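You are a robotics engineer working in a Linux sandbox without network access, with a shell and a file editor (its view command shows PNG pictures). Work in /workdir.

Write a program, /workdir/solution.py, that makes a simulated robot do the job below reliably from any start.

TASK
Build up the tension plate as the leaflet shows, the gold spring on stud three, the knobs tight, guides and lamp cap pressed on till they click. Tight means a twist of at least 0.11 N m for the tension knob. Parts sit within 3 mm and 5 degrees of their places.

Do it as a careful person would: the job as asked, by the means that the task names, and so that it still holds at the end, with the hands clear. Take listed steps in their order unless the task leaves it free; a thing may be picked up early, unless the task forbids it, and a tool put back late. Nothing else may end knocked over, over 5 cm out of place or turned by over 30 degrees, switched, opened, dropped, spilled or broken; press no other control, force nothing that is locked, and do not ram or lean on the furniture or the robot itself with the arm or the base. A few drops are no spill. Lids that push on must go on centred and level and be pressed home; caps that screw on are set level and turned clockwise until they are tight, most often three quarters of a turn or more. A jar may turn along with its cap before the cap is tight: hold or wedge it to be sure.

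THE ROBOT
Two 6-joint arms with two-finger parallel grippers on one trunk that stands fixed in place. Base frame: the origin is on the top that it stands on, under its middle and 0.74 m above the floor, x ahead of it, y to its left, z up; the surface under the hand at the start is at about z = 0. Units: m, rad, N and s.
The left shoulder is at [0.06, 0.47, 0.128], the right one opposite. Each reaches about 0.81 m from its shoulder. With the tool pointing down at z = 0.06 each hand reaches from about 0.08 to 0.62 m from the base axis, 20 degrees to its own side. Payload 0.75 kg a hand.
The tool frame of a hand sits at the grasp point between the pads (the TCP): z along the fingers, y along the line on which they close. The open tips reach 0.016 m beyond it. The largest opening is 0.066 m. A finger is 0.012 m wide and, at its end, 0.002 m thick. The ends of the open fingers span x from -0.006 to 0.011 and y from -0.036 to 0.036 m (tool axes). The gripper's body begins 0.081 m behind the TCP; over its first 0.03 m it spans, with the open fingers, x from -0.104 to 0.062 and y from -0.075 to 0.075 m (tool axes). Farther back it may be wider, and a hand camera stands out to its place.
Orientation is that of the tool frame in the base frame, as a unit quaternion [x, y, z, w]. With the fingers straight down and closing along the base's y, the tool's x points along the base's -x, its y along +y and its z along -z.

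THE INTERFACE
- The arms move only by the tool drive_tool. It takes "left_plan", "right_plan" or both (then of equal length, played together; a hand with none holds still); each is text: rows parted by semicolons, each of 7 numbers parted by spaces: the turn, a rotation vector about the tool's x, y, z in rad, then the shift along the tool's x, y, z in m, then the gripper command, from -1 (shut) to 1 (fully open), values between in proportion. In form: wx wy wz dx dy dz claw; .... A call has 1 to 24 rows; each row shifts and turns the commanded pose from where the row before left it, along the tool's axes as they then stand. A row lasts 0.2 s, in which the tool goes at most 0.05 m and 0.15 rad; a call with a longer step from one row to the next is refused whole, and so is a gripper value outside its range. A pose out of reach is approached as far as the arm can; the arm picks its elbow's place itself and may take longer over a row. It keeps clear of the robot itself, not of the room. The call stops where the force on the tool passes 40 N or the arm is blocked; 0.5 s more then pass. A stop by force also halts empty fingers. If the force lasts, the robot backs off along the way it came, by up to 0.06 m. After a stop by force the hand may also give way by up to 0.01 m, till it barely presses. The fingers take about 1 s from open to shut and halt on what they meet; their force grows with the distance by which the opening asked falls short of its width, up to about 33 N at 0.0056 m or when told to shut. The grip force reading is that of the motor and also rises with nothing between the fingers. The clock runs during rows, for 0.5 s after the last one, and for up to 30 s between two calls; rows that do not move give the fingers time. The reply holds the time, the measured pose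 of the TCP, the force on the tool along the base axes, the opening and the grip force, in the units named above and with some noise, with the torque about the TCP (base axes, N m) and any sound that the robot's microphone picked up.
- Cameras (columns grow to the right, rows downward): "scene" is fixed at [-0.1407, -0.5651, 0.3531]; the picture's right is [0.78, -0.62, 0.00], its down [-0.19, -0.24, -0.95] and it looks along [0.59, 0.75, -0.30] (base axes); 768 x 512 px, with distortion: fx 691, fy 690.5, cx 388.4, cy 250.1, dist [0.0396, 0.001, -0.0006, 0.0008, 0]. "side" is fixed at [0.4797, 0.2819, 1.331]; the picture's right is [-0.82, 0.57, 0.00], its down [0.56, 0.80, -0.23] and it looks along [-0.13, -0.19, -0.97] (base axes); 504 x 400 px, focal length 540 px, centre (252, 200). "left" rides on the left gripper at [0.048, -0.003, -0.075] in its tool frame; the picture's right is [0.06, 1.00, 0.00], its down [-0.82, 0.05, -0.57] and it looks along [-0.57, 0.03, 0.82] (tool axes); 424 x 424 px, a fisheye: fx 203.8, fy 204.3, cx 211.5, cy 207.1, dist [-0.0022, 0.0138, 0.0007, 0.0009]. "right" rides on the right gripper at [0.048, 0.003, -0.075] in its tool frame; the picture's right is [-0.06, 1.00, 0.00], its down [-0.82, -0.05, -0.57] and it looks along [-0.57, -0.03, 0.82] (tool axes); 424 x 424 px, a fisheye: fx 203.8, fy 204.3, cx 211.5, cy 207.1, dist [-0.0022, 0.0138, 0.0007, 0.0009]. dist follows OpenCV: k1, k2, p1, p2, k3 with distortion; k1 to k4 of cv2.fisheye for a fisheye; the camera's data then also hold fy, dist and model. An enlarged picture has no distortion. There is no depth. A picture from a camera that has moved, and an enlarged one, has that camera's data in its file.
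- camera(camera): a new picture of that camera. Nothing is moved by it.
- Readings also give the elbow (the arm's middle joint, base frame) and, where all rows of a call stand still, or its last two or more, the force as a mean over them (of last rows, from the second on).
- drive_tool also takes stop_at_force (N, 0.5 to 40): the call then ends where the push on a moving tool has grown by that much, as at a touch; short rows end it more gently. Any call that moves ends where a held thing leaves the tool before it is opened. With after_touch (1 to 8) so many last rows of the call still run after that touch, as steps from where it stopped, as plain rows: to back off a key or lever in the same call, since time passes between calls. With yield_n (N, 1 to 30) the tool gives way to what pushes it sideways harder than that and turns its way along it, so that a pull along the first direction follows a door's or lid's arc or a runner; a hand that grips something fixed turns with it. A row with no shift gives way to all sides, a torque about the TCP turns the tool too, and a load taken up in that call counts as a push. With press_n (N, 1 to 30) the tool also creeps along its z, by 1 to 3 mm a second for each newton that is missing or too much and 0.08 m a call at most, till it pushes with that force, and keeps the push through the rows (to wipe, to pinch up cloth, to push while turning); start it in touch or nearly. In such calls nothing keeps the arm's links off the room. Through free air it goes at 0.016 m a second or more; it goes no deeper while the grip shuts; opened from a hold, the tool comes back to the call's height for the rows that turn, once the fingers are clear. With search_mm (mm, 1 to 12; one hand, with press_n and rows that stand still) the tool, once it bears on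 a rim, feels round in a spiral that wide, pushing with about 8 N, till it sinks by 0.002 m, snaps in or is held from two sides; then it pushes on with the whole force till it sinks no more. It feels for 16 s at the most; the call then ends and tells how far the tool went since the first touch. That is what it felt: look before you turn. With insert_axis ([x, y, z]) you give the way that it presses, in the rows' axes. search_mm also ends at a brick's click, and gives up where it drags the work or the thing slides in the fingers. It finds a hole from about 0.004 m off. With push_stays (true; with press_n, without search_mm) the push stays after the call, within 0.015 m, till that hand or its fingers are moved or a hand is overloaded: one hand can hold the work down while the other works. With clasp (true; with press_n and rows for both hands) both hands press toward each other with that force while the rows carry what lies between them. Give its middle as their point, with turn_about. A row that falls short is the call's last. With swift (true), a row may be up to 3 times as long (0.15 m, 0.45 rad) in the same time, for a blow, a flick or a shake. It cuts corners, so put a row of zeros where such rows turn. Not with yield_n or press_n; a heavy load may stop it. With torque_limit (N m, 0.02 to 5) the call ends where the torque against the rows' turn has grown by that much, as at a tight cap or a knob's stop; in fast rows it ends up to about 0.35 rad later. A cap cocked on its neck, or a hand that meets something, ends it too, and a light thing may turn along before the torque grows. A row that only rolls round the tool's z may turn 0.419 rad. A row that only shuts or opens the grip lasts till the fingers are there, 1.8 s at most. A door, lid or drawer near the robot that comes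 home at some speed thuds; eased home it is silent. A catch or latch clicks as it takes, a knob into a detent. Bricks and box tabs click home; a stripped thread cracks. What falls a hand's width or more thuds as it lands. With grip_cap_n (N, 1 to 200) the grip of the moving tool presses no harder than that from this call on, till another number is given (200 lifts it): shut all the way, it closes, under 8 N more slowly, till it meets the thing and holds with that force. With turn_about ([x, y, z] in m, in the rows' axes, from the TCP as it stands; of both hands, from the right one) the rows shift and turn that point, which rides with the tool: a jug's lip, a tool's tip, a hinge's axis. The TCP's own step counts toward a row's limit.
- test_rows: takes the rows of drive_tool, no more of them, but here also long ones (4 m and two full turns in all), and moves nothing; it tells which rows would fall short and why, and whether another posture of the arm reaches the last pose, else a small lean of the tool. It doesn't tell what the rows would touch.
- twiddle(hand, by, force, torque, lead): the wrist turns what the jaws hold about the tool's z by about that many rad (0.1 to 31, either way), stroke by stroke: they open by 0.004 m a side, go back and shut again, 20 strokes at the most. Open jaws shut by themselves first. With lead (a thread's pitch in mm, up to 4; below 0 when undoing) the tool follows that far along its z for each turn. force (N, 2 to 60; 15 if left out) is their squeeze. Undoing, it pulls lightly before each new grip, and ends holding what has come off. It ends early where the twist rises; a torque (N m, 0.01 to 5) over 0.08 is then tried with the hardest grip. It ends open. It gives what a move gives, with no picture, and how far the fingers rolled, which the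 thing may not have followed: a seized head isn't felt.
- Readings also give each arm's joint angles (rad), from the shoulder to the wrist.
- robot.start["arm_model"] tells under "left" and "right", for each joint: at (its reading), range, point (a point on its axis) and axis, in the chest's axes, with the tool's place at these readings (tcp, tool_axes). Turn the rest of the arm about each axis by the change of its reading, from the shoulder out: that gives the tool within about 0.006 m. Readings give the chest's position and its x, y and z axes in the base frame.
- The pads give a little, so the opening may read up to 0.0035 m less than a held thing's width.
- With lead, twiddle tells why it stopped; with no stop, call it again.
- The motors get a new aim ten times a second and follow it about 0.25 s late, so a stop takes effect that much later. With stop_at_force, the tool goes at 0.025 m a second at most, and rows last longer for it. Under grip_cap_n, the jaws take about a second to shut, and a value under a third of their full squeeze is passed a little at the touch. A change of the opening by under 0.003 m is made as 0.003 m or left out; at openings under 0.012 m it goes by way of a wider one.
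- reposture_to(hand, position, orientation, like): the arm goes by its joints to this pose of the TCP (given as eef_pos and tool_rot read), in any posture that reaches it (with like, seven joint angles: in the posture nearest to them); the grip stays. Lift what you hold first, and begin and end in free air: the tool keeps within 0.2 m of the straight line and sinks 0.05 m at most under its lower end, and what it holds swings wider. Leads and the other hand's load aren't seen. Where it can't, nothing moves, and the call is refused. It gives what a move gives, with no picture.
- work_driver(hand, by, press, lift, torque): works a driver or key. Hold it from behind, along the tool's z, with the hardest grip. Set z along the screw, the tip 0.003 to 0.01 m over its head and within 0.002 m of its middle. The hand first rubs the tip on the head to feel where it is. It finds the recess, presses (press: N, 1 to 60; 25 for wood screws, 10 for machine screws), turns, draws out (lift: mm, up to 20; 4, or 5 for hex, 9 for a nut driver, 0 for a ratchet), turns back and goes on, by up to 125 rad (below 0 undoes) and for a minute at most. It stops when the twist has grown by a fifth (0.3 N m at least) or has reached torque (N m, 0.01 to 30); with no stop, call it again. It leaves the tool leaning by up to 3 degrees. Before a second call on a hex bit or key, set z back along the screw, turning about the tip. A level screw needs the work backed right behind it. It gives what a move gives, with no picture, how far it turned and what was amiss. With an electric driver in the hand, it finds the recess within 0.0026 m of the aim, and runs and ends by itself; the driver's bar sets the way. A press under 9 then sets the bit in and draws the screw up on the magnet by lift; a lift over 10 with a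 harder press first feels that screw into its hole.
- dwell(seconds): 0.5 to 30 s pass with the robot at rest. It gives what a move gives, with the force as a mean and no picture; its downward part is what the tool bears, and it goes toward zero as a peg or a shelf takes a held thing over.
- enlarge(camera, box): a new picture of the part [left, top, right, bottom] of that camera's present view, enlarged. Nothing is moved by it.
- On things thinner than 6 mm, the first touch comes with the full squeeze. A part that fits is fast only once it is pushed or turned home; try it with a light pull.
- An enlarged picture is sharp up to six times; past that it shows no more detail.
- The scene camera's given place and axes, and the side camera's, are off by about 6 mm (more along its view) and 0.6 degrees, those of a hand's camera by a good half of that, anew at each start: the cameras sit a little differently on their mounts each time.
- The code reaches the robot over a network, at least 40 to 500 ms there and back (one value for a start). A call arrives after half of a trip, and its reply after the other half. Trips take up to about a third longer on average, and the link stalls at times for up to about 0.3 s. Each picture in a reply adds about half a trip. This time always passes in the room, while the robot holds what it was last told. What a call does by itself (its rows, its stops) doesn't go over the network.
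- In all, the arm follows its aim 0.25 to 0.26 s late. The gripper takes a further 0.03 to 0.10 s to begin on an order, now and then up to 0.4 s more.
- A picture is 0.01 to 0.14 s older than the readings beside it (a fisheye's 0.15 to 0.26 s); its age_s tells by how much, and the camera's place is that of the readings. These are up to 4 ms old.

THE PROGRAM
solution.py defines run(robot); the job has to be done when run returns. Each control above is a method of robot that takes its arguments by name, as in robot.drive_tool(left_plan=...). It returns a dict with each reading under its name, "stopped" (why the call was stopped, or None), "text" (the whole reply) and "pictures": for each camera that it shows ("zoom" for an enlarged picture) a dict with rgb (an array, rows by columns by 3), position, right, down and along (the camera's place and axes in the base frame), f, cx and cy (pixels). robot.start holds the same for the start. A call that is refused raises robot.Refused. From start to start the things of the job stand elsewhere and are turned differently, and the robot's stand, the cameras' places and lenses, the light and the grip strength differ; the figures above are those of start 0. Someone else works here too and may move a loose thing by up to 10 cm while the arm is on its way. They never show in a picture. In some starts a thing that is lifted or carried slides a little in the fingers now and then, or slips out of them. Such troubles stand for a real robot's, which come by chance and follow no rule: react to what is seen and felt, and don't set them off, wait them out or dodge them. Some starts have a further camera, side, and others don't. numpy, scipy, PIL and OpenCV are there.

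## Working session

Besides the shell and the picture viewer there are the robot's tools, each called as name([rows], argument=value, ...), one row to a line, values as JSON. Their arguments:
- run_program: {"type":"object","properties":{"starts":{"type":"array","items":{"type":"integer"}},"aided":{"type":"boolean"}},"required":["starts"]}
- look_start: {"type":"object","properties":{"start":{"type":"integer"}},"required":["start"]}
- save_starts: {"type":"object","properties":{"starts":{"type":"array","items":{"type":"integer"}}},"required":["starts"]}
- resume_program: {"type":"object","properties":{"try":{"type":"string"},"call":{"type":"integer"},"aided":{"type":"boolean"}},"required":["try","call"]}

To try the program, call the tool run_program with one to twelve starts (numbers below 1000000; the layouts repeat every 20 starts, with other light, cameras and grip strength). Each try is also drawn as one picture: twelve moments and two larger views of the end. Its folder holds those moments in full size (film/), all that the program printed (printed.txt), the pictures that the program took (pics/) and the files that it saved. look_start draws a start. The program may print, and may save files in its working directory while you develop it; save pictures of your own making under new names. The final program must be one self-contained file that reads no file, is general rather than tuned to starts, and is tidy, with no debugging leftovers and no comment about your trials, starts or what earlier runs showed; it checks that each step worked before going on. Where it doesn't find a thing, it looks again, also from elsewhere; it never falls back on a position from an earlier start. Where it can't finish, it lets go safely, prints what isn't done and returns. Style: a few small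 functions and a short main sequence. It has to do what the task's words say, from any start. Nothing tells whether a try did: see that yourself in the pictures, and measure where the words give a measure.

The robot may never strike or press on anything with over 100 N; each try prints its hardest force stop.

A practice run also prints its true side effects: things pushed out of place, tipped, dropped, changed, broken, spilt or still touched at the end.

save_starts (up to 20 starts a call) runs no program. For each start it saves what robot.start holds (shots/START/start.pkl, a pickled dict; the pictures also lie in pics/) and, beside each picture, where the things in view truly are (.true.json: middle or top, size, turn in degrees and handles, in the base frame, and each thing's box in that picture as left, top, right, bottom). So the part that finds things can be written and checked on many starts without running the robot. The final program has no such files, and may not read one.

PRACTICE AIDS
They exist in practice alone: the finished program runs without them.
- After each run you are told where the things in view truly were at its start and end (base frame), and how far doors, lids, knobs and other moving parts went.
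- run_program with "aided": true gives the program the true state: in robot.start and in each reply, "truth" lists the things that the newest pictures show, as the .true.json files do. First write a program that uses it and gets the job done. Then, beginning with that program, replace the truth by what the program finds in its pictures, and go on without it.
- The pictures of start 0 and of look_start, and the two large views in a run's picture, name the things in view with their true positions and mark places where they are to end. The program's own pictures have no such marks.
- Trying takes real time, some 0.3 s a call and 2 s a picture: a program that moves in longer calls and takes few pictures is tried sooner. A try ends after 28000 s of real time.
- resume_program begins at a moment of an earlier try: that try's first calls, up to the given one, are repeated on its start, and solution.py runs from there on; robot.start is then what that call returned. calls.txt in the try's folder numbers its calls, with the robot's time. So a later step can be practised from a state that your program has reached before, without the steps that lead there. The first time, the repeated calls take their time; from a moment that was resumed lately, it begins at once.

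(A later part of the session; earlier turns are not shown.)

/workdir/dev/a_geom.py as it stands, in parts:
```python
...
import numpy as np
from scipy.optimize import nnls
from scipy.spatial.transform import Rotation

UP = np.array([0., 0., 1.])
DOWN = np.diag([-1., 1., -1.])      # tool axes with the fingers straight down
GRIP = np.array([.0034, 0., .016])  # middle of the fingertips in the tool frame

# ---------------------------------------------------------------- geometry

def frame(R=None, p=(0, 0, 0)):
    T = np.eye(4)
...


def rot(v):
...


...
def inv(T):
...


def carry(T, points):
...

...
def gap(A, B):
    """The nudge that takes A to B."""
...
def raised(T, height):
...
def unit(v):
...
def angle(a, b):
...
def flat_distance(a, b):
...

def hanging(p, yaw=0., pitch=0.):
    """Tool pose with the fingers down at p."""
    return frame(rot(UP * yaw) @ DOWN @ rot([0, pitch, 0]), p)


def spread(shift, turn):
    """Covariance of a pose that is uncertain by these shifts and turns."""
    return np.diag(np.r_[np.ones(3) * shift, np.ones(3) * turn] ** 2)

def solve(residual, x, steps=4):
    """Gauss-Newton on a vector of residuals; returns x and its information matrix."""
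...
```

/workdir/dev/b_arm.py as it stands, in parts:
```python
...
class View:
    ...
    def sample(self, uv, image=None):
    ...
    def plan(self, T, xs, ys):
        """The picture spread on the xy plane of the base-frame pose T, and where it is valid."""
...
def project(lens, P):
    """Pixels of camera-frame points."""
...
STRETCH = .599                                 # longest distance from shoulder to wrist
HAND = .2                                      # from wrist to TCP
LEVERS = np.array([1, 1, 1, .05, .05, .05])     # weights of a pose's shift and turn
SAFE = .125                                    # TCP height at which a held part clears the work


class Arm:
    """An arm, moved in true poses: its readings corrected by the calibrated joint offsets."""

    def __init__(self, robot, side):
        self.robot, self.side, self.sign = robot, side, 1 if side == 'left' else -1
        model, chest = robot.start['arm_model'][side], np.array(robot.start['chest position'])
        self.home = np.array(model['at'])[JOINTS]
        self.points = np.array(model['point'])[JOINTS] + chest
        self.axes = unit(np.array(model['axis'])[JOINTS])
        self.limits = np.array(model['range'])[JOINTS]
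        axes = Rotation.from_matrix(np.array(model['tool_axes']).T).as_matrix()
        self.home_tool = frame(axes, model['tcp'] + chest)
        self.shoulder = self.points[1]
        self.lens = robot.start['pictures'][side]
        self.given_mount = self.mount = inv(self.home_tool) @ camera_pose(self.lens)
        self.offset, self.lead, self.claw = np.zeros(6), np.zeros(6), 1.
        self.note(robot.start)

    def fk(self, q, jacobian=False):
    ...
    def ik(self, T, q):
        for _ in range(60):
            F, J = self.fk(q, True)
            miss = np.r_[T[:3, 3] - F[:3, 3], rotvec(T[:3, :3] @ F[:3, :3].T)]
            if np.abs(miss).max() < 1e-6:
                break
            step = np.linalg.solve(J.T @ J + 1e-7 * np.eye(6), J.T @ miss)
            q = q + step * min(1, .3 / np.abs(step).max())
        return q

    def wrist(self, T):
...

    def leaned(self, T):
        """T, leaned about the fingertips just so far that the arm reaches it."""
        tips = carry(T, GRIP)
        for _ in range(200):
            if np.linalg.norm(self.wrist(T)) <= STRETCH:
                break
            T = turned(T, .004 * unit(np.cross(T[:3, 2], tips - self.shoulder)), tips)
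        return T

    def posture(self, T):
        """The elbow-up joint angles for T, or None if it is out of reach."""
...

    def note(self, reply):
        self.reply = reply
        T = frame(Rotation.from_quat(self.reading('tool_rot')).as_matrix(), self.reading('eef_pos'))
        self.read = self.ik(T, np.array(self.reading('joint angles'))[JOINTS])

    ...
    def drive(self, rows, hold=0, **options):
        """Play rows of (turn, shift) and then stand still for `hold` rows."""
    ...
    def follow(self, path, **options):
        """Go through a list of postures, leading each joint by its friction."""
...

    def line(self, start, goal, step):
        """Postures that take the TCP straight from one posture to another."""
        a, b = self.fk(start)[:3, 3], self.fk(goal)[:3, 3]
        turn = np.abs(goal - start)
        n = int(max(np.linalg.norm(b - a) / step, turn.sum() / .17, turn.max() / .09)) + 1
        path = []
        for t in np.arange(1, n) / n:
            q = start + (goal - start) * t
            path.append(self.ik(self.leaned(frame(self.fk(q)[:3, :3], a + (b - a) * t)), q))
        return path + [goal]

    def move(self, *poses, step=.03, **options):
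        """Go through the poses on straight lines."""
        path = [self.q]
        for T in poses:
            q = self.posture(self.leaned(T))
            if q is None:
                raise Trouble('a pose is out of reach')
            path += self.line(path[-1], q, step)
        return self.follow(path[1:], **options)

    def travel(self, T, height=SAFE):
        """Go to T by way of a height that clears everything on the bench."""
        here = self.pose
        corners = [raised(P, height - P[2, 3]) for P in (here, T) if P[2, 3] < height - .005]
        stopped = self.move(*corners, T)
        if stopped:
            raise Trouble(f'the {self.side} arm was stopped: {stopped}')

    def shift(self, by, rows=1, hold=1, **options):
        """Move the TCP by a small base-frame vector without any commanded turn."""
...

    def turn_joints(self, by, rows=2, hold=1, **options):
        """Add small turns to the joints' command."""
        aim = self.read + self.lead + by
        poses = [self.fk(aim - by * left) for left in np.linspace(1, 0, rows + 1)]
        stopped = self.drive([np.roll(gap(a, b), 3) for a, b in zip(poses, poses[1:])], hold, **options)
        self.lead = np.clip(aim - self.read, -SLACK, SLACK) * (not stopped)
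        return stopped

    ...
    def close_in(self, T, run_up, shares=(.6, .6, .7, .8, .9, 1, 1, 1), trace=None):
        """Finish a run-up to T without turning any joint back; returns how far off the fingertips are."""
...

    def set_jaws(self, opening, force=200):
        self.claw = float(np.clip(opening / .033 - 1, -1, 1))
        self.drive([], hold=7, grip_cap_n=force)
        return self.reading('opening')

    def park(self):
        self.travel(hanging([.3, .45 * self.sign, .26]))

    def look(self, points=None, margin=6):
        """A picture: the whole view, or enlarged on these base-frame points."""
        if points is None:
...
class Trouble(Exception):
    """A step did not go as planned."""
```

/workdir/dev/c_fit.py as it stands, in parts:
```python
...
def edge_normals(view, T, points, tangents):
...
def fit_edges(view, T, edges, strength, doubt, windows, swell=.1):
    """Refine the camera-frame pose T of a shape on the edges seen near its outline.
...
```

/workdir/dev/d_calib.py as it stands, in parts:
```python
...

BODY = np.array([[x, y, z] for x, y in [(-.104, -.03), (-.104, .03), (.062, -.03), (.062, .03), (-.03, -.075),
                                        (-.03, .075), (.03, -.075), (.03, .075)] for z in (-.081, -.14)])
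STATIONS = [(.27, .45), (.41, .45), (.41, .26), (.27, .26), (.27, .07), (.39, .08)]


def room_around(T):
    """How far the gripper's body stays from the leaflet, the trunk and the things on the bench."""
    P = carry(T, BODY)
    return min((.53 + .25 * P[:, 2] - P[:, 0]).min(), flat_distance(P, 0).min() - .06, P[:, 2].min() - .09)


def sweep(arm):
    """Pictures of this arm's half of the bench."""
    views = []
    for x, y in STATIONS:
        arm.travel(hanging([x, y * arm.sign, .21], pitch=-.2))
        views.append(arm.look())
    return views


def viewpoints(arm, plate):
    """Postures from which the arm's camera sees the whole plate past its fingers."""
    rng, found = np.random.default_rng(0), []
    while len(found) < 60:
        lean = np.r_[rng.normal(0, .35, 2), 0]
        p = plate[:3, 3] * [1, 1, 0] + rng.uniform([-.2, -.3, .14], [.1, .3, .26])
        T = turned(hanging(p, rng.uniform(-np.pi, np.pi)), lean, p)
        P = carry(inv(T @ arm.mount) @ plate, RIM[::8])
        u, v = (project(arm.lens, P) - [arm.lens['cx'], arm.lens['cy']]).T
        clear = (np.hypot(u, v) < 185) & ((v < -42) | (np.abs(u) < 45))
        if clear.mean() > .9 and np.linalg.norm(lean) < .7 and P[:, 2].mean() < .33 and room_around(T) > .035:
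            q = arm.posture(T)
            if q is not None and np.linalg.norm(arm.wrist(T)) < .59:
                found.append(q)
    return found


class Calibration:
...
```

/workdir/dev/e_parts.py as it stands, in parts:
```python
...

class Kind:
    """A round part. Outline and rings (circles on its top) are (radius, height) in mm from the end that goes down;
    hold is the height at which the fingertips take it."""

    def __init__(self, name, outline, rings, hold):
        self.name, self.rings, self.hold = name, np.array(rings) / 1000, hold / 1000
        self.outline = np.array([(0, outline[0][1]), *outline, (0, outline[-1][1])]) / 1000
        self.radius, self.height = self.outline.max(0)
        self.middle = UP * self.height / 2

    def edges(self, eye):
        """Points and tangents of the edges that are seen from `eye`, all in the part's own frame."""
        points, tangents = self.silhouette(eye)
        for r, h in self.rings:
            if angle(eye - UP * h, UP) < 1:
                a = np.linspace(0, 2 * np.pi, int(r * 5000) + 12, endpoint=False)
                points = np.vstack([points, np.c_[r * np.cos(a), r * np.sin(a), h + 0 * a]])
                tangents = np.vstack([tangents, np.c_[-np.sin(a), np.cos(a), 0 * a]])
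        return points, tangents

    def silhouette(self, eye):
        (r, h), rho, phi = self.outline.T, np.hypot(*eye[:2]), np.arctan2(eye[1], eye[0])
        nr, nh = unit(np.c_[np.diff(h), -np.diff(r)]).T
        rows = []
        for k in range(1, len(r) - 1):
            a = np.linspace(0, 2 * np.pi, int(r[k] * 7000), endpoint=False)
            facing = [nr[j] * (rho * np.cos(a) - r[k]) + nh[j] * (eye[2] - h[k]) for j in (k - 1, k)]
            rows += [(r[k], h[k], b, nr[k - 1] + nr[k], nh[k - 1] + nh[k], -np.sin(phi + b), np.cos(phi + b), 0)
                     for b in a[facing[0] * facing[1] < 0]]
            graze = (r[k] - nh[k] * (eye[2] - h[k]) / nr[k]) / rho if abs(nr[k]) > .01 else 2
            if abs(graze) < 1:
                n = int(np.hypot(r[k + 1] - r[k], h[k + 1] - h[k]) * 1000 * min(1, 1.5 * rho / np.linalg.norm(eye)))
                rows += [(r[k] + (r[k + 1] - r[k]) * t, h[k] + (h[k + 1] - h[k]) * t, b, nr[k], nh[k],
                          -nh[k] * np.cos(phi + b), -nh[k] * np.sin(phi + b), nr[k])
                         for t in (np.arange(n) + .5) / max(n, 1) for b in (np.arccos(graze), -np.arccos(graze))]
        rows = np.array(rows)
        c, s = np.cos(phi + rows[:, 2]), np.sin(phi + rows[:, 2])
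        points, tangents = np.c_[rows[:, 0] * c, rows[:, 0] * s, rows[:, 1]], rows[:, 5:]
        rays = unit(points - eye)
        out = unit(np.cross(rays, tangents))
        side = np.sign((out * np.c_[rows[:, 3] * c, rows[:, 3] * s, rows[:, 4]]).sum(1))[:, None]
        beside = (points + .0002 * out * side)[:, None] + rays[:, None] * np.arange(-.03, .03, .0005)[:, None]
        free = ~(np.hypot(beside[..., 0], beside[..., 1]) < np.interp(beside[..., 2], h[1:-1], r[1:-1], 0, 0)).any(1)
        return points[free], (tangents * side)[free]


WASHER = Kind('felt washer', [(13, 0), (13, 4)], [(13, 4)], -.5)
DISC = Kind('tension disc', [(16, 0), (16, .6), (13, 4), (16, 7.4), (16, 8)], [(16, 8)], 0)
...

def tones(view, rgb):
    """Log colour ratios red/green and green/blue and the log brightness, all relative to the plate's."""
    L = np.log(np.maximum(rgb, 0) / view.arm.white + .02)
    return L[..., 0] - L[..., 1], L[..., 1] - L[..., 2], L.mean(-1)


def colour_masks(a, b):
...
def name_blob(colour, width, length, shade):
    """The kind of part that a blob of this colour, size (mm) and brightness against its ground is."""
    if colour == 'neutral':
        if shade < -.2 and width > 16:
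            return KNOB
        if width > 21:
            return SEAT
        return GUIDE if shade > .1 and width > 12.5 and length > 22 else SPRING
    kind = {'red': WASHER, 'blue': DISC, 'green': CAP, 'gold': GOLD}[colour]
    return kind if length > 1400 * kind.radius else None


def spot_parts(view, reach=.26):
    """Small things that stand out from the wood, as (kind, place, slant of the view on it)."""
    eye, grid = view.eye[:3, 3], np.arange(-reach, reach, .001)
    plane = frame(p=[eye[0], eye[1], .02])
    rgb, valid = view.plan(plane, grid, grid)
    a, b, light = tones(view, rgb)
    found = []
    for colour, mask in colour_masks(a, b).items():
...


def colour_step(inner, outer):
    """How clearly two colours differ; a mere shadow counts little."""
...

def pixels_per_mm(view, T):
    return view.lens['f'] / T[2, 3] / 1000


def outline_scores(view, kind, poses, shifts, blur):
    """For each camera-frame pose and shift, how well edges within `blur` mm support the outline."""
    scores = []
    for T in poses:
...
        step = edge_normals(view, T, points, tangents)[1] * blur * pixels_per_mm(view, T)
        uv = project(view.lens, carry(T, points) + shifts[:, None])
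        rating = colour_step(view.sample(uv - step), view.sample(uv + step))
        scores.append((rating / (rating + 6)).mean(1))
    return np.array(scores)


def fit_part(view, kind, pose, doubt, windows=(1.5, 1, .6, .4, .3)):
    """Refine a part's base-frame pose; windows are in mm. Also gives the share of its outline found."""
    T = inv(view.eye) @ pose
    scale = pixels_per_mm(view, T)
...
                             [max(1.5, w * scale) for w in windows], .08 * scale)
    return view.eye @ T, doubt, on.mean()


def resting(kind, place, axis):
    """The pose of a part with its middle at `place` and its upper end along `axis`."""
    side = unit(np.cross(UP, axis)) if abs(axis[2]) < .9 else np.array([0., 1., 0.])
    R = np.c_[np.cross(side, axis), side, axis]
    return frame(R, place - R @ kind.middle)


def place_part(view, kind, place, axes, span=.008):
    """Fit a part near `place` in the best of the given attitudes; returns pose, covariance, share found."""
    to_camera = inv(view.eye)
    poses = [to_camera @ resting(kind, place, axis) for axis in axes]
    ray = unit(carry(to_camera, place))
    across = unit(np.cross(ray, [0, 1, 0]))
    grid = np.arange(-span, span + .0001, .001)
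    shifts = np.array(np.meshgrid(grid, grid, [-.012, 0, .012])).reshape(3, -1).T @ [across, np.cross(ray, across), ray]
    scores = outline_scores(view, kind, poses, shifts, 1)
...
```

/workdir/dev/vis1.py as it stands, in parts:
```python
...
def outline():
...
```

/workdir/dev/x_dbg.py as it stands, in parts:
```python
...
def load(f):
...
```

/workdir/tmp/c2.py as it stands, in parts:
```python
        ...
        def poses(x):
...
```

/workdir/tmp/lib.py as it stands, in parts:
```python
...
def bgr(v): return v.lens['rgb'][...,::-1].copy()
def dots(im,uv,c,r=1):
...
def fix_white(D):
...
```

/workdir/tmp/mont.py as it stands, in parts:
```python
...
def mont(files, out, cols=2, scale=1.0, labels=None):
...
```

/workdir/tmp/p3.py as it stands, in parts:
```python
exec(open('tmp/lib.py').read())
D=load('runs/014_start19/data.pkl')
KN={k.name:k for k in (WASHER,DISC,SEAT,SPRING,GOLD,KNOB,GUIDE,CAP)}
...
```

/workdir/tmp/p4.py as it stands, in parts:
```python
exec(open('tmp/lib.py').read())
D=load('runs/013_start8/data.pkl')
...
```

View /workdir/tmp/a.png

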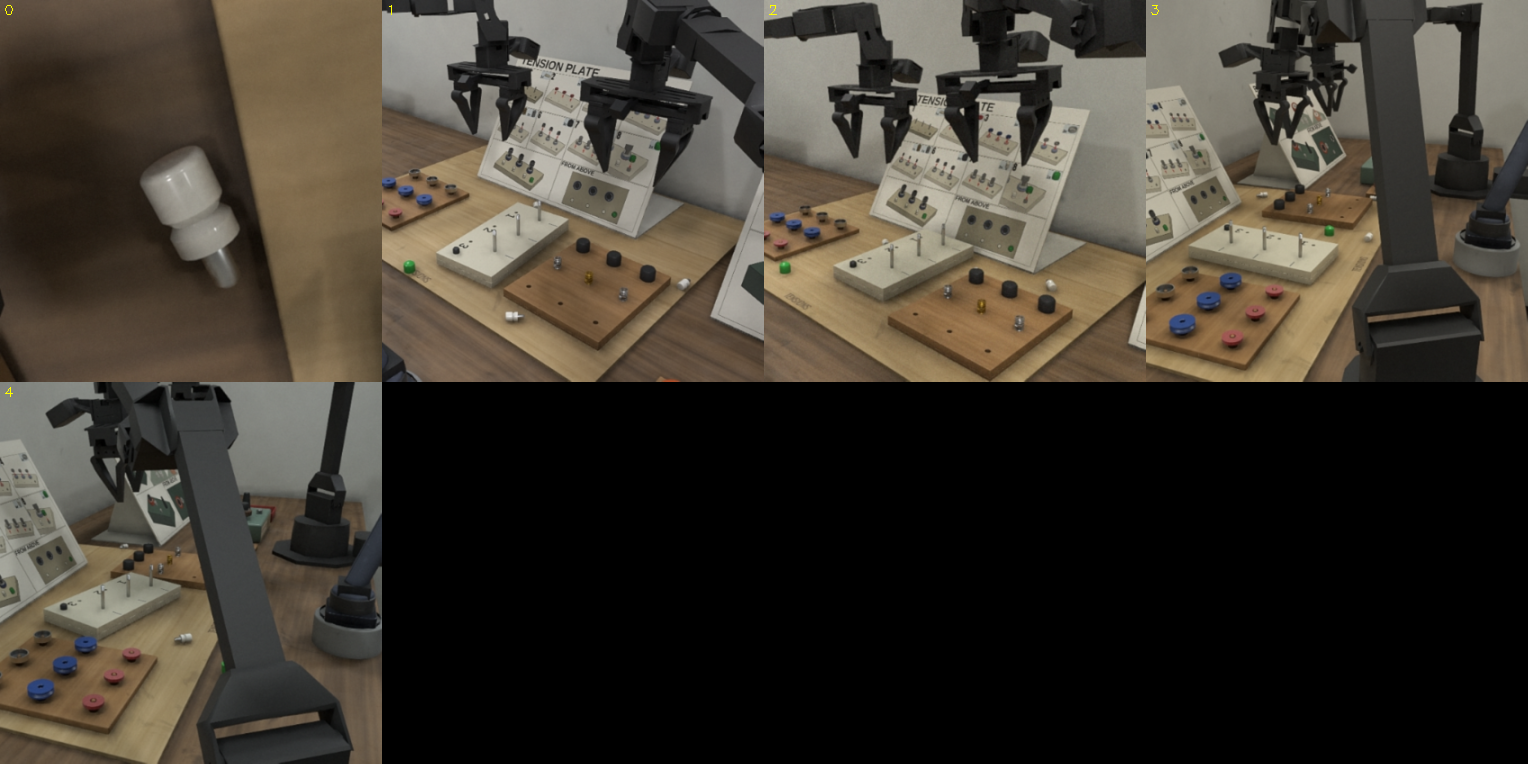

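```bash
cd /workdir && cat > tmp/p5.py <<'EOF'
exec(open('tmp/lib.py').read())
def blobs(view,centre,reach):
    eye, grid = view.eye[:3, 3], np.arange(-reach, reach, .001)
    plane = frame(p=[centre[0], centre[1], .02])
    rgb, valid = view.plan(plane, grid, grid)
    a, b, light = tones(view, rgb)
    mask=colour_masks(a,b)['neutral']
    mask = cv2.morphologyEx((mask & valid).astype(np.uint8), cv2.MORPH_CLOSE, np.ones((3, 3)))
    for contour in cv2.findContours(mask, cv2.RETR_EXTERNAL, cv2.CHAIN_APPROX_NONE)[0]:
        (u, v), size, _ = cv2.minAreaRect(contour)
        if min(size) < 7 or max(size) > 44: continue
        blob = cv2.drawContours(np.zeros_like(mask), [cv2.convexHull(contour)], -1, 1, -1)
        ring = cv2.dilate(blob, np.ones((17, 17))) > cv2.dilate(blob, np.ones((7, 7)))
        warmth, ground = np.median((a + b)[blob > 0]), np.median((a + b)[ring])
        if valid[ring].mean() < .8 or not .12 < ground < .7 or abs(warmth - ground) < .17: continue
        place = carry(plane, [grid[0] + u / 1000, grid[0] + v / 1000, 0]); L=light[blob>0]
        yield place,np.r_[sorted(size),np.median(L)-np.median(light[ring]),np.percentile(L,[25,50,75]),warmth,ground,angle(place-eye,-UP)]
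R={}
D=load('runs/014_start19/data.pkl')
for n,p,v in D['multi']:
    for pl,f in blobs(v,p,.05):
        if flat_distance(pl,p)<.025: R.setdefault((n.replace('silver ',''),'close'),[]).append(f)
for s in (0,8,19):
    D=load(f'runs/013_start{s}/data.pkl'); fix_white(D)
    for t,p,v in D['close']:
        for pl,f in blobs(v,p,.05):
            if flat_distance(pl,p)<.025: R.setdefault((t['name'],'close'),[]).append(f)
    for v in D['views']:
        for pl,f in blobs(v,v.eye[:3,3],.26):
            if f[-1]>.65: continue
            m=[t['name'] for t,p,_ in D['close'] if flat_distance(pl,p)<.022]
            R.setdefault((m[0] if m else 'other','far'),[]).append(f)
print('width length shade q25 q50 q75 warmth ground slant')
for k in sorted(R):
    F=np.array(R[k]); print(k,len(F)); print('    min',F.min(0)); print('    med',np.median(F,0)); print('    max',F.max(0))
print(np.array(R[('other','far')]))
EOF
python3 tmp/p5.py
```

```text
width length shade q25 q50 q75 warmth ground slant
('other', 'far') 27
    min [11.64 13.   -0.59 -1.59 -1.5  -1.46 -0.12  0.25  0.11]
    med [15.   26.12  0.17 -0.42 -0.26 -0.08 -0.04  0.41  0.51]
    max [29.   30.    0.75 -0.13  0.09  0.29  0.09  0.49  0.63]
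('spring', 'close') 10
    min [12.64 17.68 -0.17 -1.32 -1.16 -1.02 -0.04  0.42  0.36]
    med [13.01 20.2  -0.09 -1.03 -0.81 -0.67  0.02  0.48  0.46]
    max [13.83 34.43 -0.06 -0.79 -0.62 -0.36  0.09  0.54  0.88]
('spring', 'far') 16
    min [11.   12.73 -0.22 -1.31 -1.03 -0.92 -0.04  0.38  0.09]
    med [12.16 19.95 -0.03 -0.69 -0.55 -0.43  0.02  0.44  0.5 ]
    max [13.33 23.41  0.18 -0.5  -0.33 -0.17  0.17  0.5   0.62]
('spring seat', 'close') 14
    min [27.58 28.   -0.16 -1.11 -1.03 -0.96 -0.15  0.41  0.36]
    med [28.   28.99  0.09 -0.78 -0.61 -0.55 -0.11  0.48  0.4 ]
    max [29.   29.    1.05 -0.53  0.33  0.38 -0.1   0.52  0.83]
('spring seat', 'far') 12
    min [26.   27.   -0.05 -0.77 -0.71 -0.65 -0.13  0.34  0.28]
    med [27.   27.76  0.08 -0.52 -0.47 -0.44 -0.08  0.45  0.39]
    max [30.41 31.11  0.58 -0.05  0.15  0.34 -0.06  0.48  0.56]
('tension knob', 'close') 8
    min [24.35 25.49 -0.8  -2.11 -2.03 -1.95 -0.13  0.45  0.17]
    med [25.49 29.34 -0.66 -1.68 -1.48 -1.44 -0.1   0.48  0.41]
    max [27.01 41.4  -0.5  -1.49 -1.12 -1.07 -0.05  0.55  0.75]
('tension knob', 'far') 8
    min [20.57 23.63 -0.59 -1.67 -1.38 -1.35 -0.09  0.42  0.32]
    med [21.21 26.16 -0.53 -1.42 -1.21 -1.18 -0.08  0.46  0.48]
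    max [22.66 29.52 -0.37 -1.29 -1.16 -1.13 -0.04  0.48  0.64]
('thread guide', 'close') 8
    min [11.47 24.51  0.32 -0.8  -0.48 -0.3  -0.07  0.3   0.38]
    med [12.02 26.01  0.44 -0.45 -0.08  0.07 -0.06  0.33  0.46]
    max [14.45 27.58  0.74 -0.32  0.    0.16 -0.03  0.35  0.66]
('thread guide', 'far') 4
    min [13.   25.    0.34 -0.91 -0.54 -0.27 -0.05  0.26  0.06]
    med [13.92 26.4   0.43 -0.37 -0.08  0.11 -0.04  0.28  0.36]
    max [15.29 28.26  0.51 -0.13  0.09  0.23 -0.04  0.29  0.43]
[[21.91 24.15 -0.51 -1.59 -1.5  -1.46 -0.06  0.49  0.37]
 [13.5  26.13  0.29 -0.17  0.03  0.17 -0.02  0.3   0.21]
 [14.42 26.73  0.59 -0.36 -0.03  0.16 -0.04  0.25  0.19]
 [20.51 26.87 -0.55 -1.47 -1.23 -1.18 -0.05  0.46  0.56]
 [13.72 27.1   0.28 -0.27 -0.04  0.15 -0.04  0.29  0.32]
 [16.21 28.57  0.75 -0.42 -0.21 -0.01 -0.02  0.36  0.63]
 [21.92 23.33 -0.47 -1.06 -0.99 -0.97 -0.1   0.44  0.3 ]
 [18.   26.    0.59 -0.38 -0.13  0.09 -0.03  0.35  0.59]
 [13.7  26.12  0.17 -0.31 -0.12  0.06 -0.02  0.26  0.56]
 [13.88 27.55  0.2  -0.26 -0.05  0.12 -0.03  0.27  0.55]
 [12.73 26.16  0.26 -0.26 -0.06  0.09 -0.04  0.29  0.13]
 [13.   24.    0.15 -0.38 -0.29 -0.17 -0.01  0.41  0.63]
 [16.   25.    0.48 -0.49 -0.26 -0.08 -0.01  0.34  0.59]
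 [14.14 28.28  0.31 -0.4  -0.17 -0.01 -0.03  0.31  0.32]
 [13.   19.   -0.04 -0.66 -0.59 -0.52  0.03  0.46  0.56]
 [20.12 27.28 -0.43 -1.5  -1.2  -1.16 -0.06  0.43  0.56]
 [21.21 25.46 -0.57 -1.45 -1.32 -1.28 -0.06  0.47  0.43]
 [12.   13.   -0.11 -0.89 -0.59 -0.4   0.09  0.41  0.11]
 [21.   25.   -0.55 -1.29 -1.17 -1.14 -0.09  0.45  0.38]
 [15.   23.    0.49 -0.36 -0.15  0.04 -0.02  0.32  0.51]
 [27.   27.   -0.07 -0.75 -0.7  -0.62 -0.06  0.47  0.39]
 [29.   30.    0.57 -0.13  0.09  0.29 -0.12  0.42  0.57]
 [14.85 26.16  0.45 -0.34 -0.15  0.04 -0.02  0.35  0.57]
 [13.12 25.41  0.32 -0.23  0.    0.17 -0.04  0.29  0.2 ]
 [22.   25.   -0.56 -1.33 -1.2  -1.16 -0.1   0.48  0.41]
 [21.21 27.58 -0.59 -1.49 -1.21 -1.18 -0.07  0.47  0.53]
 [11.64 23.77 -0.16 -0.81 -0.67 -0.49 -0.02  0.42  0.6 ]]
```

```bash
cd /workdir && python3 - <<'EOF'
s=open('dev/a_geom.py').read()
s=s.replace("from scipy.optimize import nnls\n","")
s=s.replace('''def hanging(p, yaw=0., pitch=0.):
    """Tool pose with the fingers down at p."""
    return frame(rot(UP * yaw) @ DOWN @ rot([0, pitch, 0]), p)
''','''def hanging(p, yaw=0., pitch=0.):
    """Tool pose with the fingers down at p."""
    return frame(rot(UP * yaw) @ DOWN @ rot([0, pitch, 0]), p)


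def cube(middle, half):
    return middle + half * np.array(list(product((-1, 1), repeat=3)))
''')
s=s.replace("\n\n# ---------------------------------------------------------------- geometry","YAWS = np.arange(-12, 12) * np.pi / 12\n\n\n# ---------------------------------------------------------------- geometry",1).replace("frame\nYAWS","frame\nYAWS")
open('dev/a_geom.py','w').write(s)

s=open('dev/b_arm.py').read()
a=s.index("    def turn_joints("); b=s.index("    def set_jaws(")
s=s[:a]+'''    def close_in(self, point, goal, gaps, way=-UP, **options):
        """Bring a point of the tool frame along `way` to each of these gaps (mm) from the goal, steering as it goes."""
        for left in gaps:
            miss = goal - carry(self.pose, point)
            ahead = max(miss @ way - left / 1000, 0)
            aside = miss - way * (miss @ way)
            if ahead > .0006 or np.linalg.norm(aside) > .0007:
                stopped = self.shift(way * ahead + .7 * aside, rows=2, **options)
                if stopped:
                    return stopped

    def roll(self, by, step=.4, **options):
        rows = int(abs(by) / step) + 1
        return self.drive([np.r_[0, 0, by / rows, 0, 0, 0]] * rows, hold=2, **options)

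    def withdraw(self, by):
        """Leave along a base-frame vector, slowly at first."""
        self.move(*(frame(p=by * t) @ self.pose for t in (.04, .08, .14, .22, .35, .6, 1)))

'''+s[b:]
s=s.replace('''LEVERS = np.array([1, 1, 1, .05, .05, .05])     # weights of a pose's shift and turn
''','')
s=s.replace('''    def leaned(self, T):
        """T, leaned about the fingertips just so far that the arm reaches it."""
        tips = carry(T, GRIP)
        for _ in range(200):
            if np.linalg.norm(self.wrist(T)) <= STRETCH:
                break''','''    def leaned(self, T, reach=STRETCH, about=GRIP):
        """T, leaned about one of its points just so far that the wrist is within reach of the shoulder."""
        tips = carry(T, about)
        for _ in range(200):
            if np.linalg.norm(self.wrist(T)) <= reach:
                break''')
s=s.replace('''        F, J = self.fk(q, True)
        x = F[:3, :3].T @ T[:3, 0]
''','''        F, J = self.fk(q, True)
        forearm, pitch = J[3:, 3], J[3:, 4]
        q[3] = np.arctan2(T[:3, 2] @ np.cross(forearm, np.cross(pitch, forearm)), T[:3, 2] @ np.cross(pitch, forearm))
        q[4] = angle(forearm, T[:3, 2])
        F, J = self.fk(q, True)
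        x = F[:3, :3].T @ T[:3, 0]
''')
s=s.replace('''    def note(self, reply):''','''    def strain(self, T):
        """How hard the pose is for this arm: 0 is easy, and it is infinite out of reach or too near the room."""
        stretch = np.linalg.norm(self.wrist(T))
        return np.inf if stretch > .588 or room_around(T) < 0 else max(stretch - .54, 0) / .01

    def best(self, options):
        """The (cost, pose) among the options that costs least with its strain, or (inf, None)."""
        for cost, T in sorted(((cost + self.strain(T), T) for cost, T in options), key=lambda option: option[0]):
            if cost < np.inf and self.posture(T) is not None:
                return cost, T
        return np.inf, None

    def note(self, reply):''')
s=s.replace('''        corners = [raised(P, height - P[2, 3]) for P in (here, T) if P[2, 3] < height - .005]
        stopped = self.move(*corners, T)
        if stopped:
            raise Trouble(f'the {self.side} arm was stopped: {stopped}')
''','''        ends = [raised(P, max(SAFE - P[2, 3], 0)) for P in (here, T)]
        path = self.path(*ends, T)
        if min(room_around(self.fk(q)) for q in path) < min(0, room_around(here), room_around(T)) - .002:
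            inner = [frame(P[:3, :3], np.clip(P[:3, 3], [.23, -1, .17], [.4, 1, 1])) for P in ends]
            path = self.path(ends[0], *inner, ends[1], T)
        self.must(self.follow(path))

    def must(self, stopped):
        if stopped:
            raise Trouble(f'the {self.side} arm was {stopped}')
''').replace("def travel(self, T, height=SAFE):","def travel(self, T):")
s=s.replace('''    def move(self, *poses, step=.03, **options):
        """Go through the poses on straight lines."""
        path = [self.q]
        for T in poses:
            q = self.posture(self.leaned(T))
            if q is None:
                raise Trouble('a pose is out of reach')
            path += self.line(path[-1], q, step)
        return self.follow(path[1:], **options)
''','''    def path(self, *poses):
        """Postures that lead through the poses on straight lines."""
        path = [self.q]
        for T in poses:
            q = self.posture(self.leaned(T))
            if q is None:
                raise Trouble(f'a pose is out of the {self.side} arm\\'s reach')
            path += self.line(path[-1], q)
        return path[1:]

    def move(self, *poses):
        self.must(self.follow(self.path(*poses)))
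''').replace("def line(self, start, goal, step):","def line(self, start, goal):").replace("np.linalg.norm(b - a) / step","np.linalg.norm(b - a) / .03")
s=s.replace('''    def park(self):
        self.travel(hanging([.3, .45 * self.sign, .26]))
''','''    def park(self):
        rest = hanging([.3, .45 * self.sign, .26])
        if np.linalg.norm(gap(self.pose, rest)[:3]) > .03:
            self.travel(rest)
''')
s=s.replace("self.offset, self.lead, self.claw = np.zeros(6), np.zeros(6), 1.","self.offset, self.lead, self.claw = np.zeros(6), np.zeros(6), 1.\n        self.load = None")
s=s.replace('''class Arm:''','''BODY = np.array([[x, y, z] for x, y in [(-.104, -.03), (-.104, .03), (.062, -.03), (.062, .03), (-.03, -.075),
                                        (-.03, .075), (.03, -.075), (.03, .075)] for z in (-.081, -.14)])


def room_around(T):
    """How far the gripper's body stays from the leaflets, the trunk and the things on the bench."""
    P = carry(T, BODY)
    return min((.53 + .25 * P[:, 2] - P[:, 0]).min(), flat_distance(P, 0).min() - .06, P[:, 2].min() - .05)


class Arm:''').replace("clears the work\n\n\nBODY","clears the work\nBODY")
open('dev/b_arm.py','w').write(s)

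s=open('dev/d_calib.py').read()
a=s.index("BODY ="); b=s.index("STATIONS ="); s=s[:a]+s[b:]
a=s.index("def room_around"); b=s.index("def sweep"); s=s[:a]+s[b:]
s=s.replace('''    rng, found = np.random.default_rng(0), []
    while len(found) < 60:
''','''    rng, found = np.random.default_rng(0), []
    for _ in range(30000):
''').replace("room_around(T) > .035:","room_around(T) > .035:").replace('''                found.append(q)
''','''                found.append(q)
            if len(found) == 60:
                break
''').replace("if clear.mean() > .9 and","if carry(T, BODY)[:, 2].min() > .125 and clear.mean() > .9 and")
open('dev/d_calib.py','w').write(s)

s=open('dev/e_parts.py').read()
a=s.index('class Kind:'); b=s.index('    def silhouette')
s=s[:a]+'''class Kind:
    """A round part. Its outline and the circles on its top and bottom are given as (radius, height) in mm from the
    end that goes down; hold is the height at which the fingertips take it."""

    def __init__(self, name, colour, outline, top, bottom, hold):
        self.name, self.colour, self.hold = name, colour, hold / 1000
        self.rings = [(r / 1000, h / 1000, side) for side, rings in ((1, top), (-1, bottom)) for r, h in rings]
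        self.outline = np.array([(0, outline[0][1]), *outline, (0, outline[-1][1])]) / 1000
        self.radius, self.height = self.outline.max(0)
        self.middle = UP * self.height / 2

    def edges(self, eye):
        """Points and tangents of the edges that are seen from `eye`, all in the part's own frame."""
        points, tangents = self.silhouette(eye)
        for r, h, side in self.rings:
            if angle(eye - UP * h, UP * side) < 1:
                a = np.linspace(0, 2 * np.pi, int(r * 5000) + 12, endpoint=False)
                points = np.vstack([points, np.c_[r * np.cos(a), r * np.sin(a), h + 0 * a]])
                tangents = np.vstack([tangents, np.c_[-np.sin(a), np.cos(a), 0 * a]])
        return points, tangents

'''+s[b:]
a=s.index("WASHER = Kind"); b=s.index('def tones')
s=s[:a]+'''WASHER = Kind('felt washer', 'red', [(13, 0), (13, 4)], [(13, 4)], [], -1.5)
DISC = Kind('tension disc', 'blue', [(16, 0), (16, .6), (13, 4), (16, 7.4), (16, 8)], [(16, 8)], [(16, 0)], -1)
SEAT = Kind('spring seat', 'neutral', [(13, 0), (13, 8)], [(13, 8), (3.3, 2.1)], [(13, 0), (3.6, 0)], 0)
SPRING = Kind('silver spring', 'neutral', [(5.95, .7), (5.95, 17.3)], [(5.95, 17.3)], [(5.95, .7)], 8.5)
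GOLD = Kind('gold spring', 'gold', [(5.95, .7), (5.95, 17.3)], [(5.95, 17.3)], [(5.95, .7)], 8.5)
KNOB = Kind('tension knob', 'neutral', [(12, 0), (12, 15.5), (10.1, 18.5)], [(10.1, 18.5)], [(12, 0), (3.6, 0)], 5)
GUIDE = Kind('thread guide', 'neutral', [(2, 0), (2.7, 1), (2.7, 10), (6.5, 10.01), (6.5, 14), (4.9, 16), (6.5, 18),
                                         (6.5, 26.1), (5.7, 26.9)], [], [], 19)
CAP = Kind('lamp cap', 'green', [(9.5, 0), (9.5, 9), (8.75, 13.8), (6.1, 17.1), (3.1, 19.2)], [(8.75, 13.8)],
           [(9.5, 0), (6.5, 0)], 4)
EITHER_WAY_UP = (WASHER, DISC, SPRING, GOLD)


'''+s[b:]
s=s.replace('''        if shade < -.2 and width > 16:''','''        if shade < -.27 and width > 16:''').replace("shade > .1 and width > 12.5 and length > 22","shade > .12 and length > 22")
s=s.replace('''def spot_parts(view, reach=.26):
    """Small things that stand out from the wood, as (kind, place, slant of the view on it)."""
    eye, grid = view.eye[:3, 3], np.arange(-reach, reach, .001)
    plane = frame(p=[eye[0], eye[1], .02])
''','''def spot_parts(view, around=None, reach=.26):
    """Small things that stand out from the wood, as (kind, place, slant of the view on it)."""
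    eye, grid = view.eye[:3, 3], np.arange(-reach, reach, .001)
    plane = frame(p=[*(eye if around is None else around)[:2], .02])
''')
a=s.index("def pixels_per_mm")
s=s[:a]+'''def pixels_per_mm(view, T):
    return view.lens['f'] / np.linalg.norm(T[:3, 3]) / 1000


def outline_scores(view, kind, pose, shifts):
    """How well edges support the part's outline when its pose is moved by each of these base-frame shifts."""
    T = inv(view.eye) @ pose
    points, tangents = (e[::2] for e in kind.edges(inv(T)[:3, 3]))
    step = edge_normals(view, T, points, tangents)[1] * max(1, .7 * pixels_per_mm(view, T))
    uv = project(view.lens, carry(T, points) + (shifts @ view.eye[:3, :3])[:, None])
    rating = colour_step(view.sample(uv - step), view.sample(uv + step))
    return (rating / (rating + 6)).mean(1)


def fit_part(views, kind, pose, doubt):
    """Refine a part's base-frame pose on each view in turn; also gives the share of its edges that was found."""
    shares = []
    for view in views:
        T = inv(view.eye) @ pose
        scale = pixels_per_mm(view, T)
        T, doubt, on = fit_edges(view, T, lambda T: kind.edges(inv(T)[:3, 3]), colour_step, doubt,
                                 [max(1.5, mm * scale) for mm in (1.2, .8, .5, .4)], .08 * scale)
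        pose, doubt = view.eye @ T, doubt + spread(.0005, .002)
        shares.append(on.mean())
    return pose, np.mean(shares)


def match_part(views, kind, poses, span, tilt=.02):
    """The best fit within `span` (along the base axes) of any of the poses, and the share of its edges found."""
    grid = [np.arange(-round(s / step), round(s / step) + 1) * step for s, step in zip(span, (.001, .001, .002))]
    shifts = np.array(list(product(*grid)))
    scores = np.array([sum(outline_scores(view, kind, pose, shifts) for view in views) for pose in poses])
    scores -= .03 * np.square(shifts / span).sum(1)
    fits = []
    for k in np.argsort(-scores.max(1))[:3]:
        lying = abs(poses[k][2, 2]) < .5 and len(poses) > 1
        doubt = spread(np.abs(poses[k][:3, :3].T) @ span / 2, (.2, .08, 1e-4) if lying else (tilt, tilt, 1e-4))
        fits.append(fit_part(views, kind, frame(p=shifts[scores[k].argmax()]) @ poses[k], doubt))
    return max(fits, key=lambda fit: fit[1])


def resting(kind, place, axis):
    """The pose of a part with its middle at `place` and its upper end along `axis`."""
    side = unit(np.cross(UP, axis)) if abs(axis[2]) < .9 else np.array([0., 1., 0.])
    R = np.c_[np.cross(side, axis), side, axis]
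    return frame(R, place - R @ kind.middle)


def attitudes(kind):
    """The directions in which the upper end of a loose part may point."""
    lying = [np.array([np.cos(yaw), np.sin(yaw), 0]) for yaw in YAWS]
    if kind in EITHER_WAY_UP:
        return [UP] + lying[:12] * (kind is not WASHER)
    return [UP] * (kind is not GUIDE) + [-UP] + lying


def crossing(views, places):
    """The point nearest to the lines of sight on these places."""
    eyes = [view.eye[:3, 3] for view in views]
    across = [np.eye(3) - np.outer(unit(p - eye), unit(p - eye)) for p, eye in zip(places, eyes)]
    return np.linalg.solve(sum(across), sum(A @ eye for A, eye in zip(across, eyes)))
'''
open('dev/e_parts.py','w').write(s.rstrip()+'\n\n\n')
EOF
cat > tmp/p6.py <<'EOF'
exec(open('tmp/lib.py').read())
import time
D=load('runs/014_start19/data.pkl'); KN={k.name:k for k in (WASHER,DISC,SEAT,SPRING,GOLD,KNOB,GUIDE,CAP)}
for name in dict.fromkeys(n for n,p,v in D['multi']):
    V=[(p,v) for n,p,v in D['multi'] if n==name]; K=KN[name]
    for i,j in ((0,1),(1,2),(2,3),(0,3),(3,4)):
        vs=[V[i][1],V[j][1]]; p=V[0][0]
        if np.linalg.norm(vs[0].eye[:3,3]-vs[1].eye[:3,3])<.06: continue
        t0=time.time(); S=[[f for f in spot_parts(v,p,.06) if flat_distance(f[1],p)<.03] for v in vs]
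        if not all(S): print(name,i,j,'no blob'); continue
        c=crossing(vs,[s[0][1] for s in S])
        T,sh=match_part(vs,K,[resting(K,c,a) for a in attitudes(K)],np.array([.004,.004,.008]))
        alt=[round(match_part(vs,K,[resting(K,c,a) for a in A],np.array([.004,.004,.008]))[1],2) for A in ([UP],[-UP],attitudes(GUIDE)[1:])]
        print(name,i,j,[s[0][0].name for s in S],c*1e3,T[:3,3]*1e3,T[:3,2],round(sh,2),np.array(alt),round(time.time()-t0,1))
EOF
python3 tmp/p6.py
```

```text
felt washer 0 1 ['felt washer', 'felt washer'] [297.19 444.83  29.96] [297.1  445.16  25.59] [-0.01 -0.01  1.  ] 0.8 [0.8  0.85 0.38] 0.4
felt washer 1 2 ['felt washer', 'felt washer'] [296.54 444.73  29.71] [296.38 445.01  24.88] [-0.01 -0.01  1.  ] 0.81 [0.81 0.57 0.38] 0.4
felt washer 2 3 ['felt washer', 'felt washer'] [296.44 444.85  28.04] [296.87 444.98  24.69] [-0.   -0.01  1.  ] 0.79 [0.79 0.81 0.37] 0.4
felt washer 3 4 ['felt washer', 'felt washer'] [295.69 448.52  18.39] [297.2  445.01  25.97] [ 0.   -0.01  1.  ] 0.82 [0.82 0.45 0.29] 0.5
tension disc 0 1 ['tension disc', 'tension disc'] [363.98 444.54  31.73] [364.29 444.57  25.91] [ 0. -0.  1.] 0.78 [0.78 0.82 0.25] 0.9
tension disc 1 2 ['tension disc', 'tension disc'] [364.33 444.37  29.73] [363.81 444.91  25.18] [-0.  0.  1.] 0.81 [0.81 0.81 0.33] 0.9
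tension disc 0 3 ['tension disc', 'tension disc'] [363.45 444.86  31.39] [364.22 444.79  25.73] [0. 0. 1.] 0.82 [0.82 0.83 0.24] 0.9
spring seat 0 1 ['spring seat', 'spring seat'] [428.74 446.06  34.76] [428.48 446.06  26.62] [ 0. -0.  1.] 0.84 [0.84 0.71 0.28] 0.8
spring seat 1 2 ['spring seat', 'spring seat'] [428.88 446.63  34.26] [429.17 446.42  26.15] [-0.   -0.01  1.  ] 0.82 [0.82 0.69 0.32] 0.8
spring seat 0 3 ['spring seat', 'spring seat'] [428.63 446.16  34.2 ] [428.45 446.53  26.29] [-0.  0.  1.] 0.85 [0.85 0.75 0.22] 0.8
spring seat 3 4 ['spring seat', 'spring seat'] [428.94 446.59  34.02] [429.47 446.47  26.21] [-0. -0.  1.] 0.79 [0.79 0.72 0.25] 0.9
silver spring 0 1 ['silver spring', 'silver spring'] [366.33  37.62  33.66] [366.09  34.86  18.74] [0.01 0.02 1.  ] 0.49 [0.49 0.48 0.36] 0.5
silver spring 1 2 ['silver spring', 'silver spring'] [366.39  37.85  32.99] [365.09  36.79  19.29] [ 0.01 -0.01  1.  ] 0.51 [0.51 0.52 0.32] 0.5
silver spring 2 3 ['silver spring', 'silver spring'] [366.97  37.62  31.26] [367.8   35.01  18.41] [0. 0. 1.] 0.45 [0.45 0.39 0.3 ] 0.5
silver spring 0 3 ['silver spring', 'silver spring'] [366.29  37.63  32.04] [367.36  37.66  20.95] [ 0.   -0.03  1.  ] 0.53 [0.53 0.4  0.37] 0.5
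silver spring 3 4 ['silver spring', 'silver spring'] [366.7   37.87  30.84] [360.01  40.49  26.59] [ 0.97 -0.25  0.05] 0.34 [0.31 0.35 0.34] 0.5
tension knob 1 2 ['tension knob', 'tension knob'] [435.57  39.8   33.63] [436.14  40.1   20.84] [-0.   -0.01  1.  ] 0.46 [0.46 0.38 0.42] 0.9
tension knob 2 3 ['tension knob', 'tension knob'] [435.4   40.25  33.  ] [437.27  40.93  21.25] [-0.01 -0.01  1.  ] 0.46 [0.46 0.4  0.41] 0.9
tension knob 0 3 ['tension knob', 'tension knob'] [434.85  41.42  34.79] [435.25  40.21  21.07] [-0.  0.  1.] 0.57 [0.57 0.51 0.33] 0.8
tension knob 3 4 no blob
lamp cap 0 1 ['lamp cap', 'lamp cap'] [212.82 227.54  14.69] [213.41 227.25   6.74] [-0.01 -0.    1.  ] 0.79 [0.79 0.33 0.31] 0.7
lamp cap 1 2 ['lamp cap', 'lamp cap'] [212.58 227.55  15.25] [213.09 227.68   6.79] [-0.01 -0.    1.  ] 0.8 [0.8  0.35 0.3 ] 0.7
lamp cap 2 3 ['lamp cap', 'lamp cap'] [212.46 227.64  15.17] [213.61 227.72   6.73] [-0.01 -0.01  1.  ] 0.8 [0.8  0.3  0.34] 0.7
thread guide 0 1 ['thread guide', 'thread guide'] [237.17  11.1   14.39] [246.56  -0.08  12.28] [-0.67  0.74  0.02] 0.74 [0.24 0.18 0.74] 0.7
thread guide 1 2 ['thread guide', 'thread guide'] [236.84  11.54  13.45] [246.01   2.29  13.97] [-0.68  0.73  0.04] 0.51 [0.21 0.22 0.51] 0.7
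thread guide 3 4 ['thread guide', 'thread guide'] [238.01  11.5   12.22] [246.45   1.12  11.91] [-0.67  0.74  0.02] 0.73 [0.2  0.2  0.73] 0.7
```

```bash
cd /workdir && cat > tmp/p7.py <<'EOF'
exec(open('tmp/lib.py').read())
D=load('runs/014_start19/data.pkl'); K=SPRING; ims=[]
V=[(p,v) for n,p,v in D['multi'] if n==K.name]
def show(v,T,K):
    Tc=inv(v.eye)@T; uv=project(v.lens,carry(Tc,K.edges(inv(Tc)[:3,3])[0])); c=uv.mean(0); s=1.8
    Mx=np.array([[s,0,150-s*c[0]],[0,s,150-s*c[1]]]); im=cv2.warpAffine(bgr(v),Mx,(300,300),flags=cv2.INTER_CUBIC); im=(255*(im/255.)**.7).astype(np.uint8); dots(im,uv@Mx[:,:2].T+Mx[:,2],(0,255,255),.7); return im
for i,j in ((0,1),(1,2),(2,3),(0,3),(3,4)):
    vs=[V[i][1],V[j][1]]; p=V[0][0]
    S=[[f for f in spot_parts(v,p,.06) if flat_distance(f[1],p)<.03] for v in vs]; c=crossing(vs,[s[0][1] for s in S])
    T,sh=match_part(vs,K,[resting(K,c,UP)],np.array([.004,.004,.008])); ims+=[show(v,T,K) for v in vs]
mont(ims,'tmp/a.png',5)
EOF
python3 tmp/p7.py
```

```text
(no output)
```

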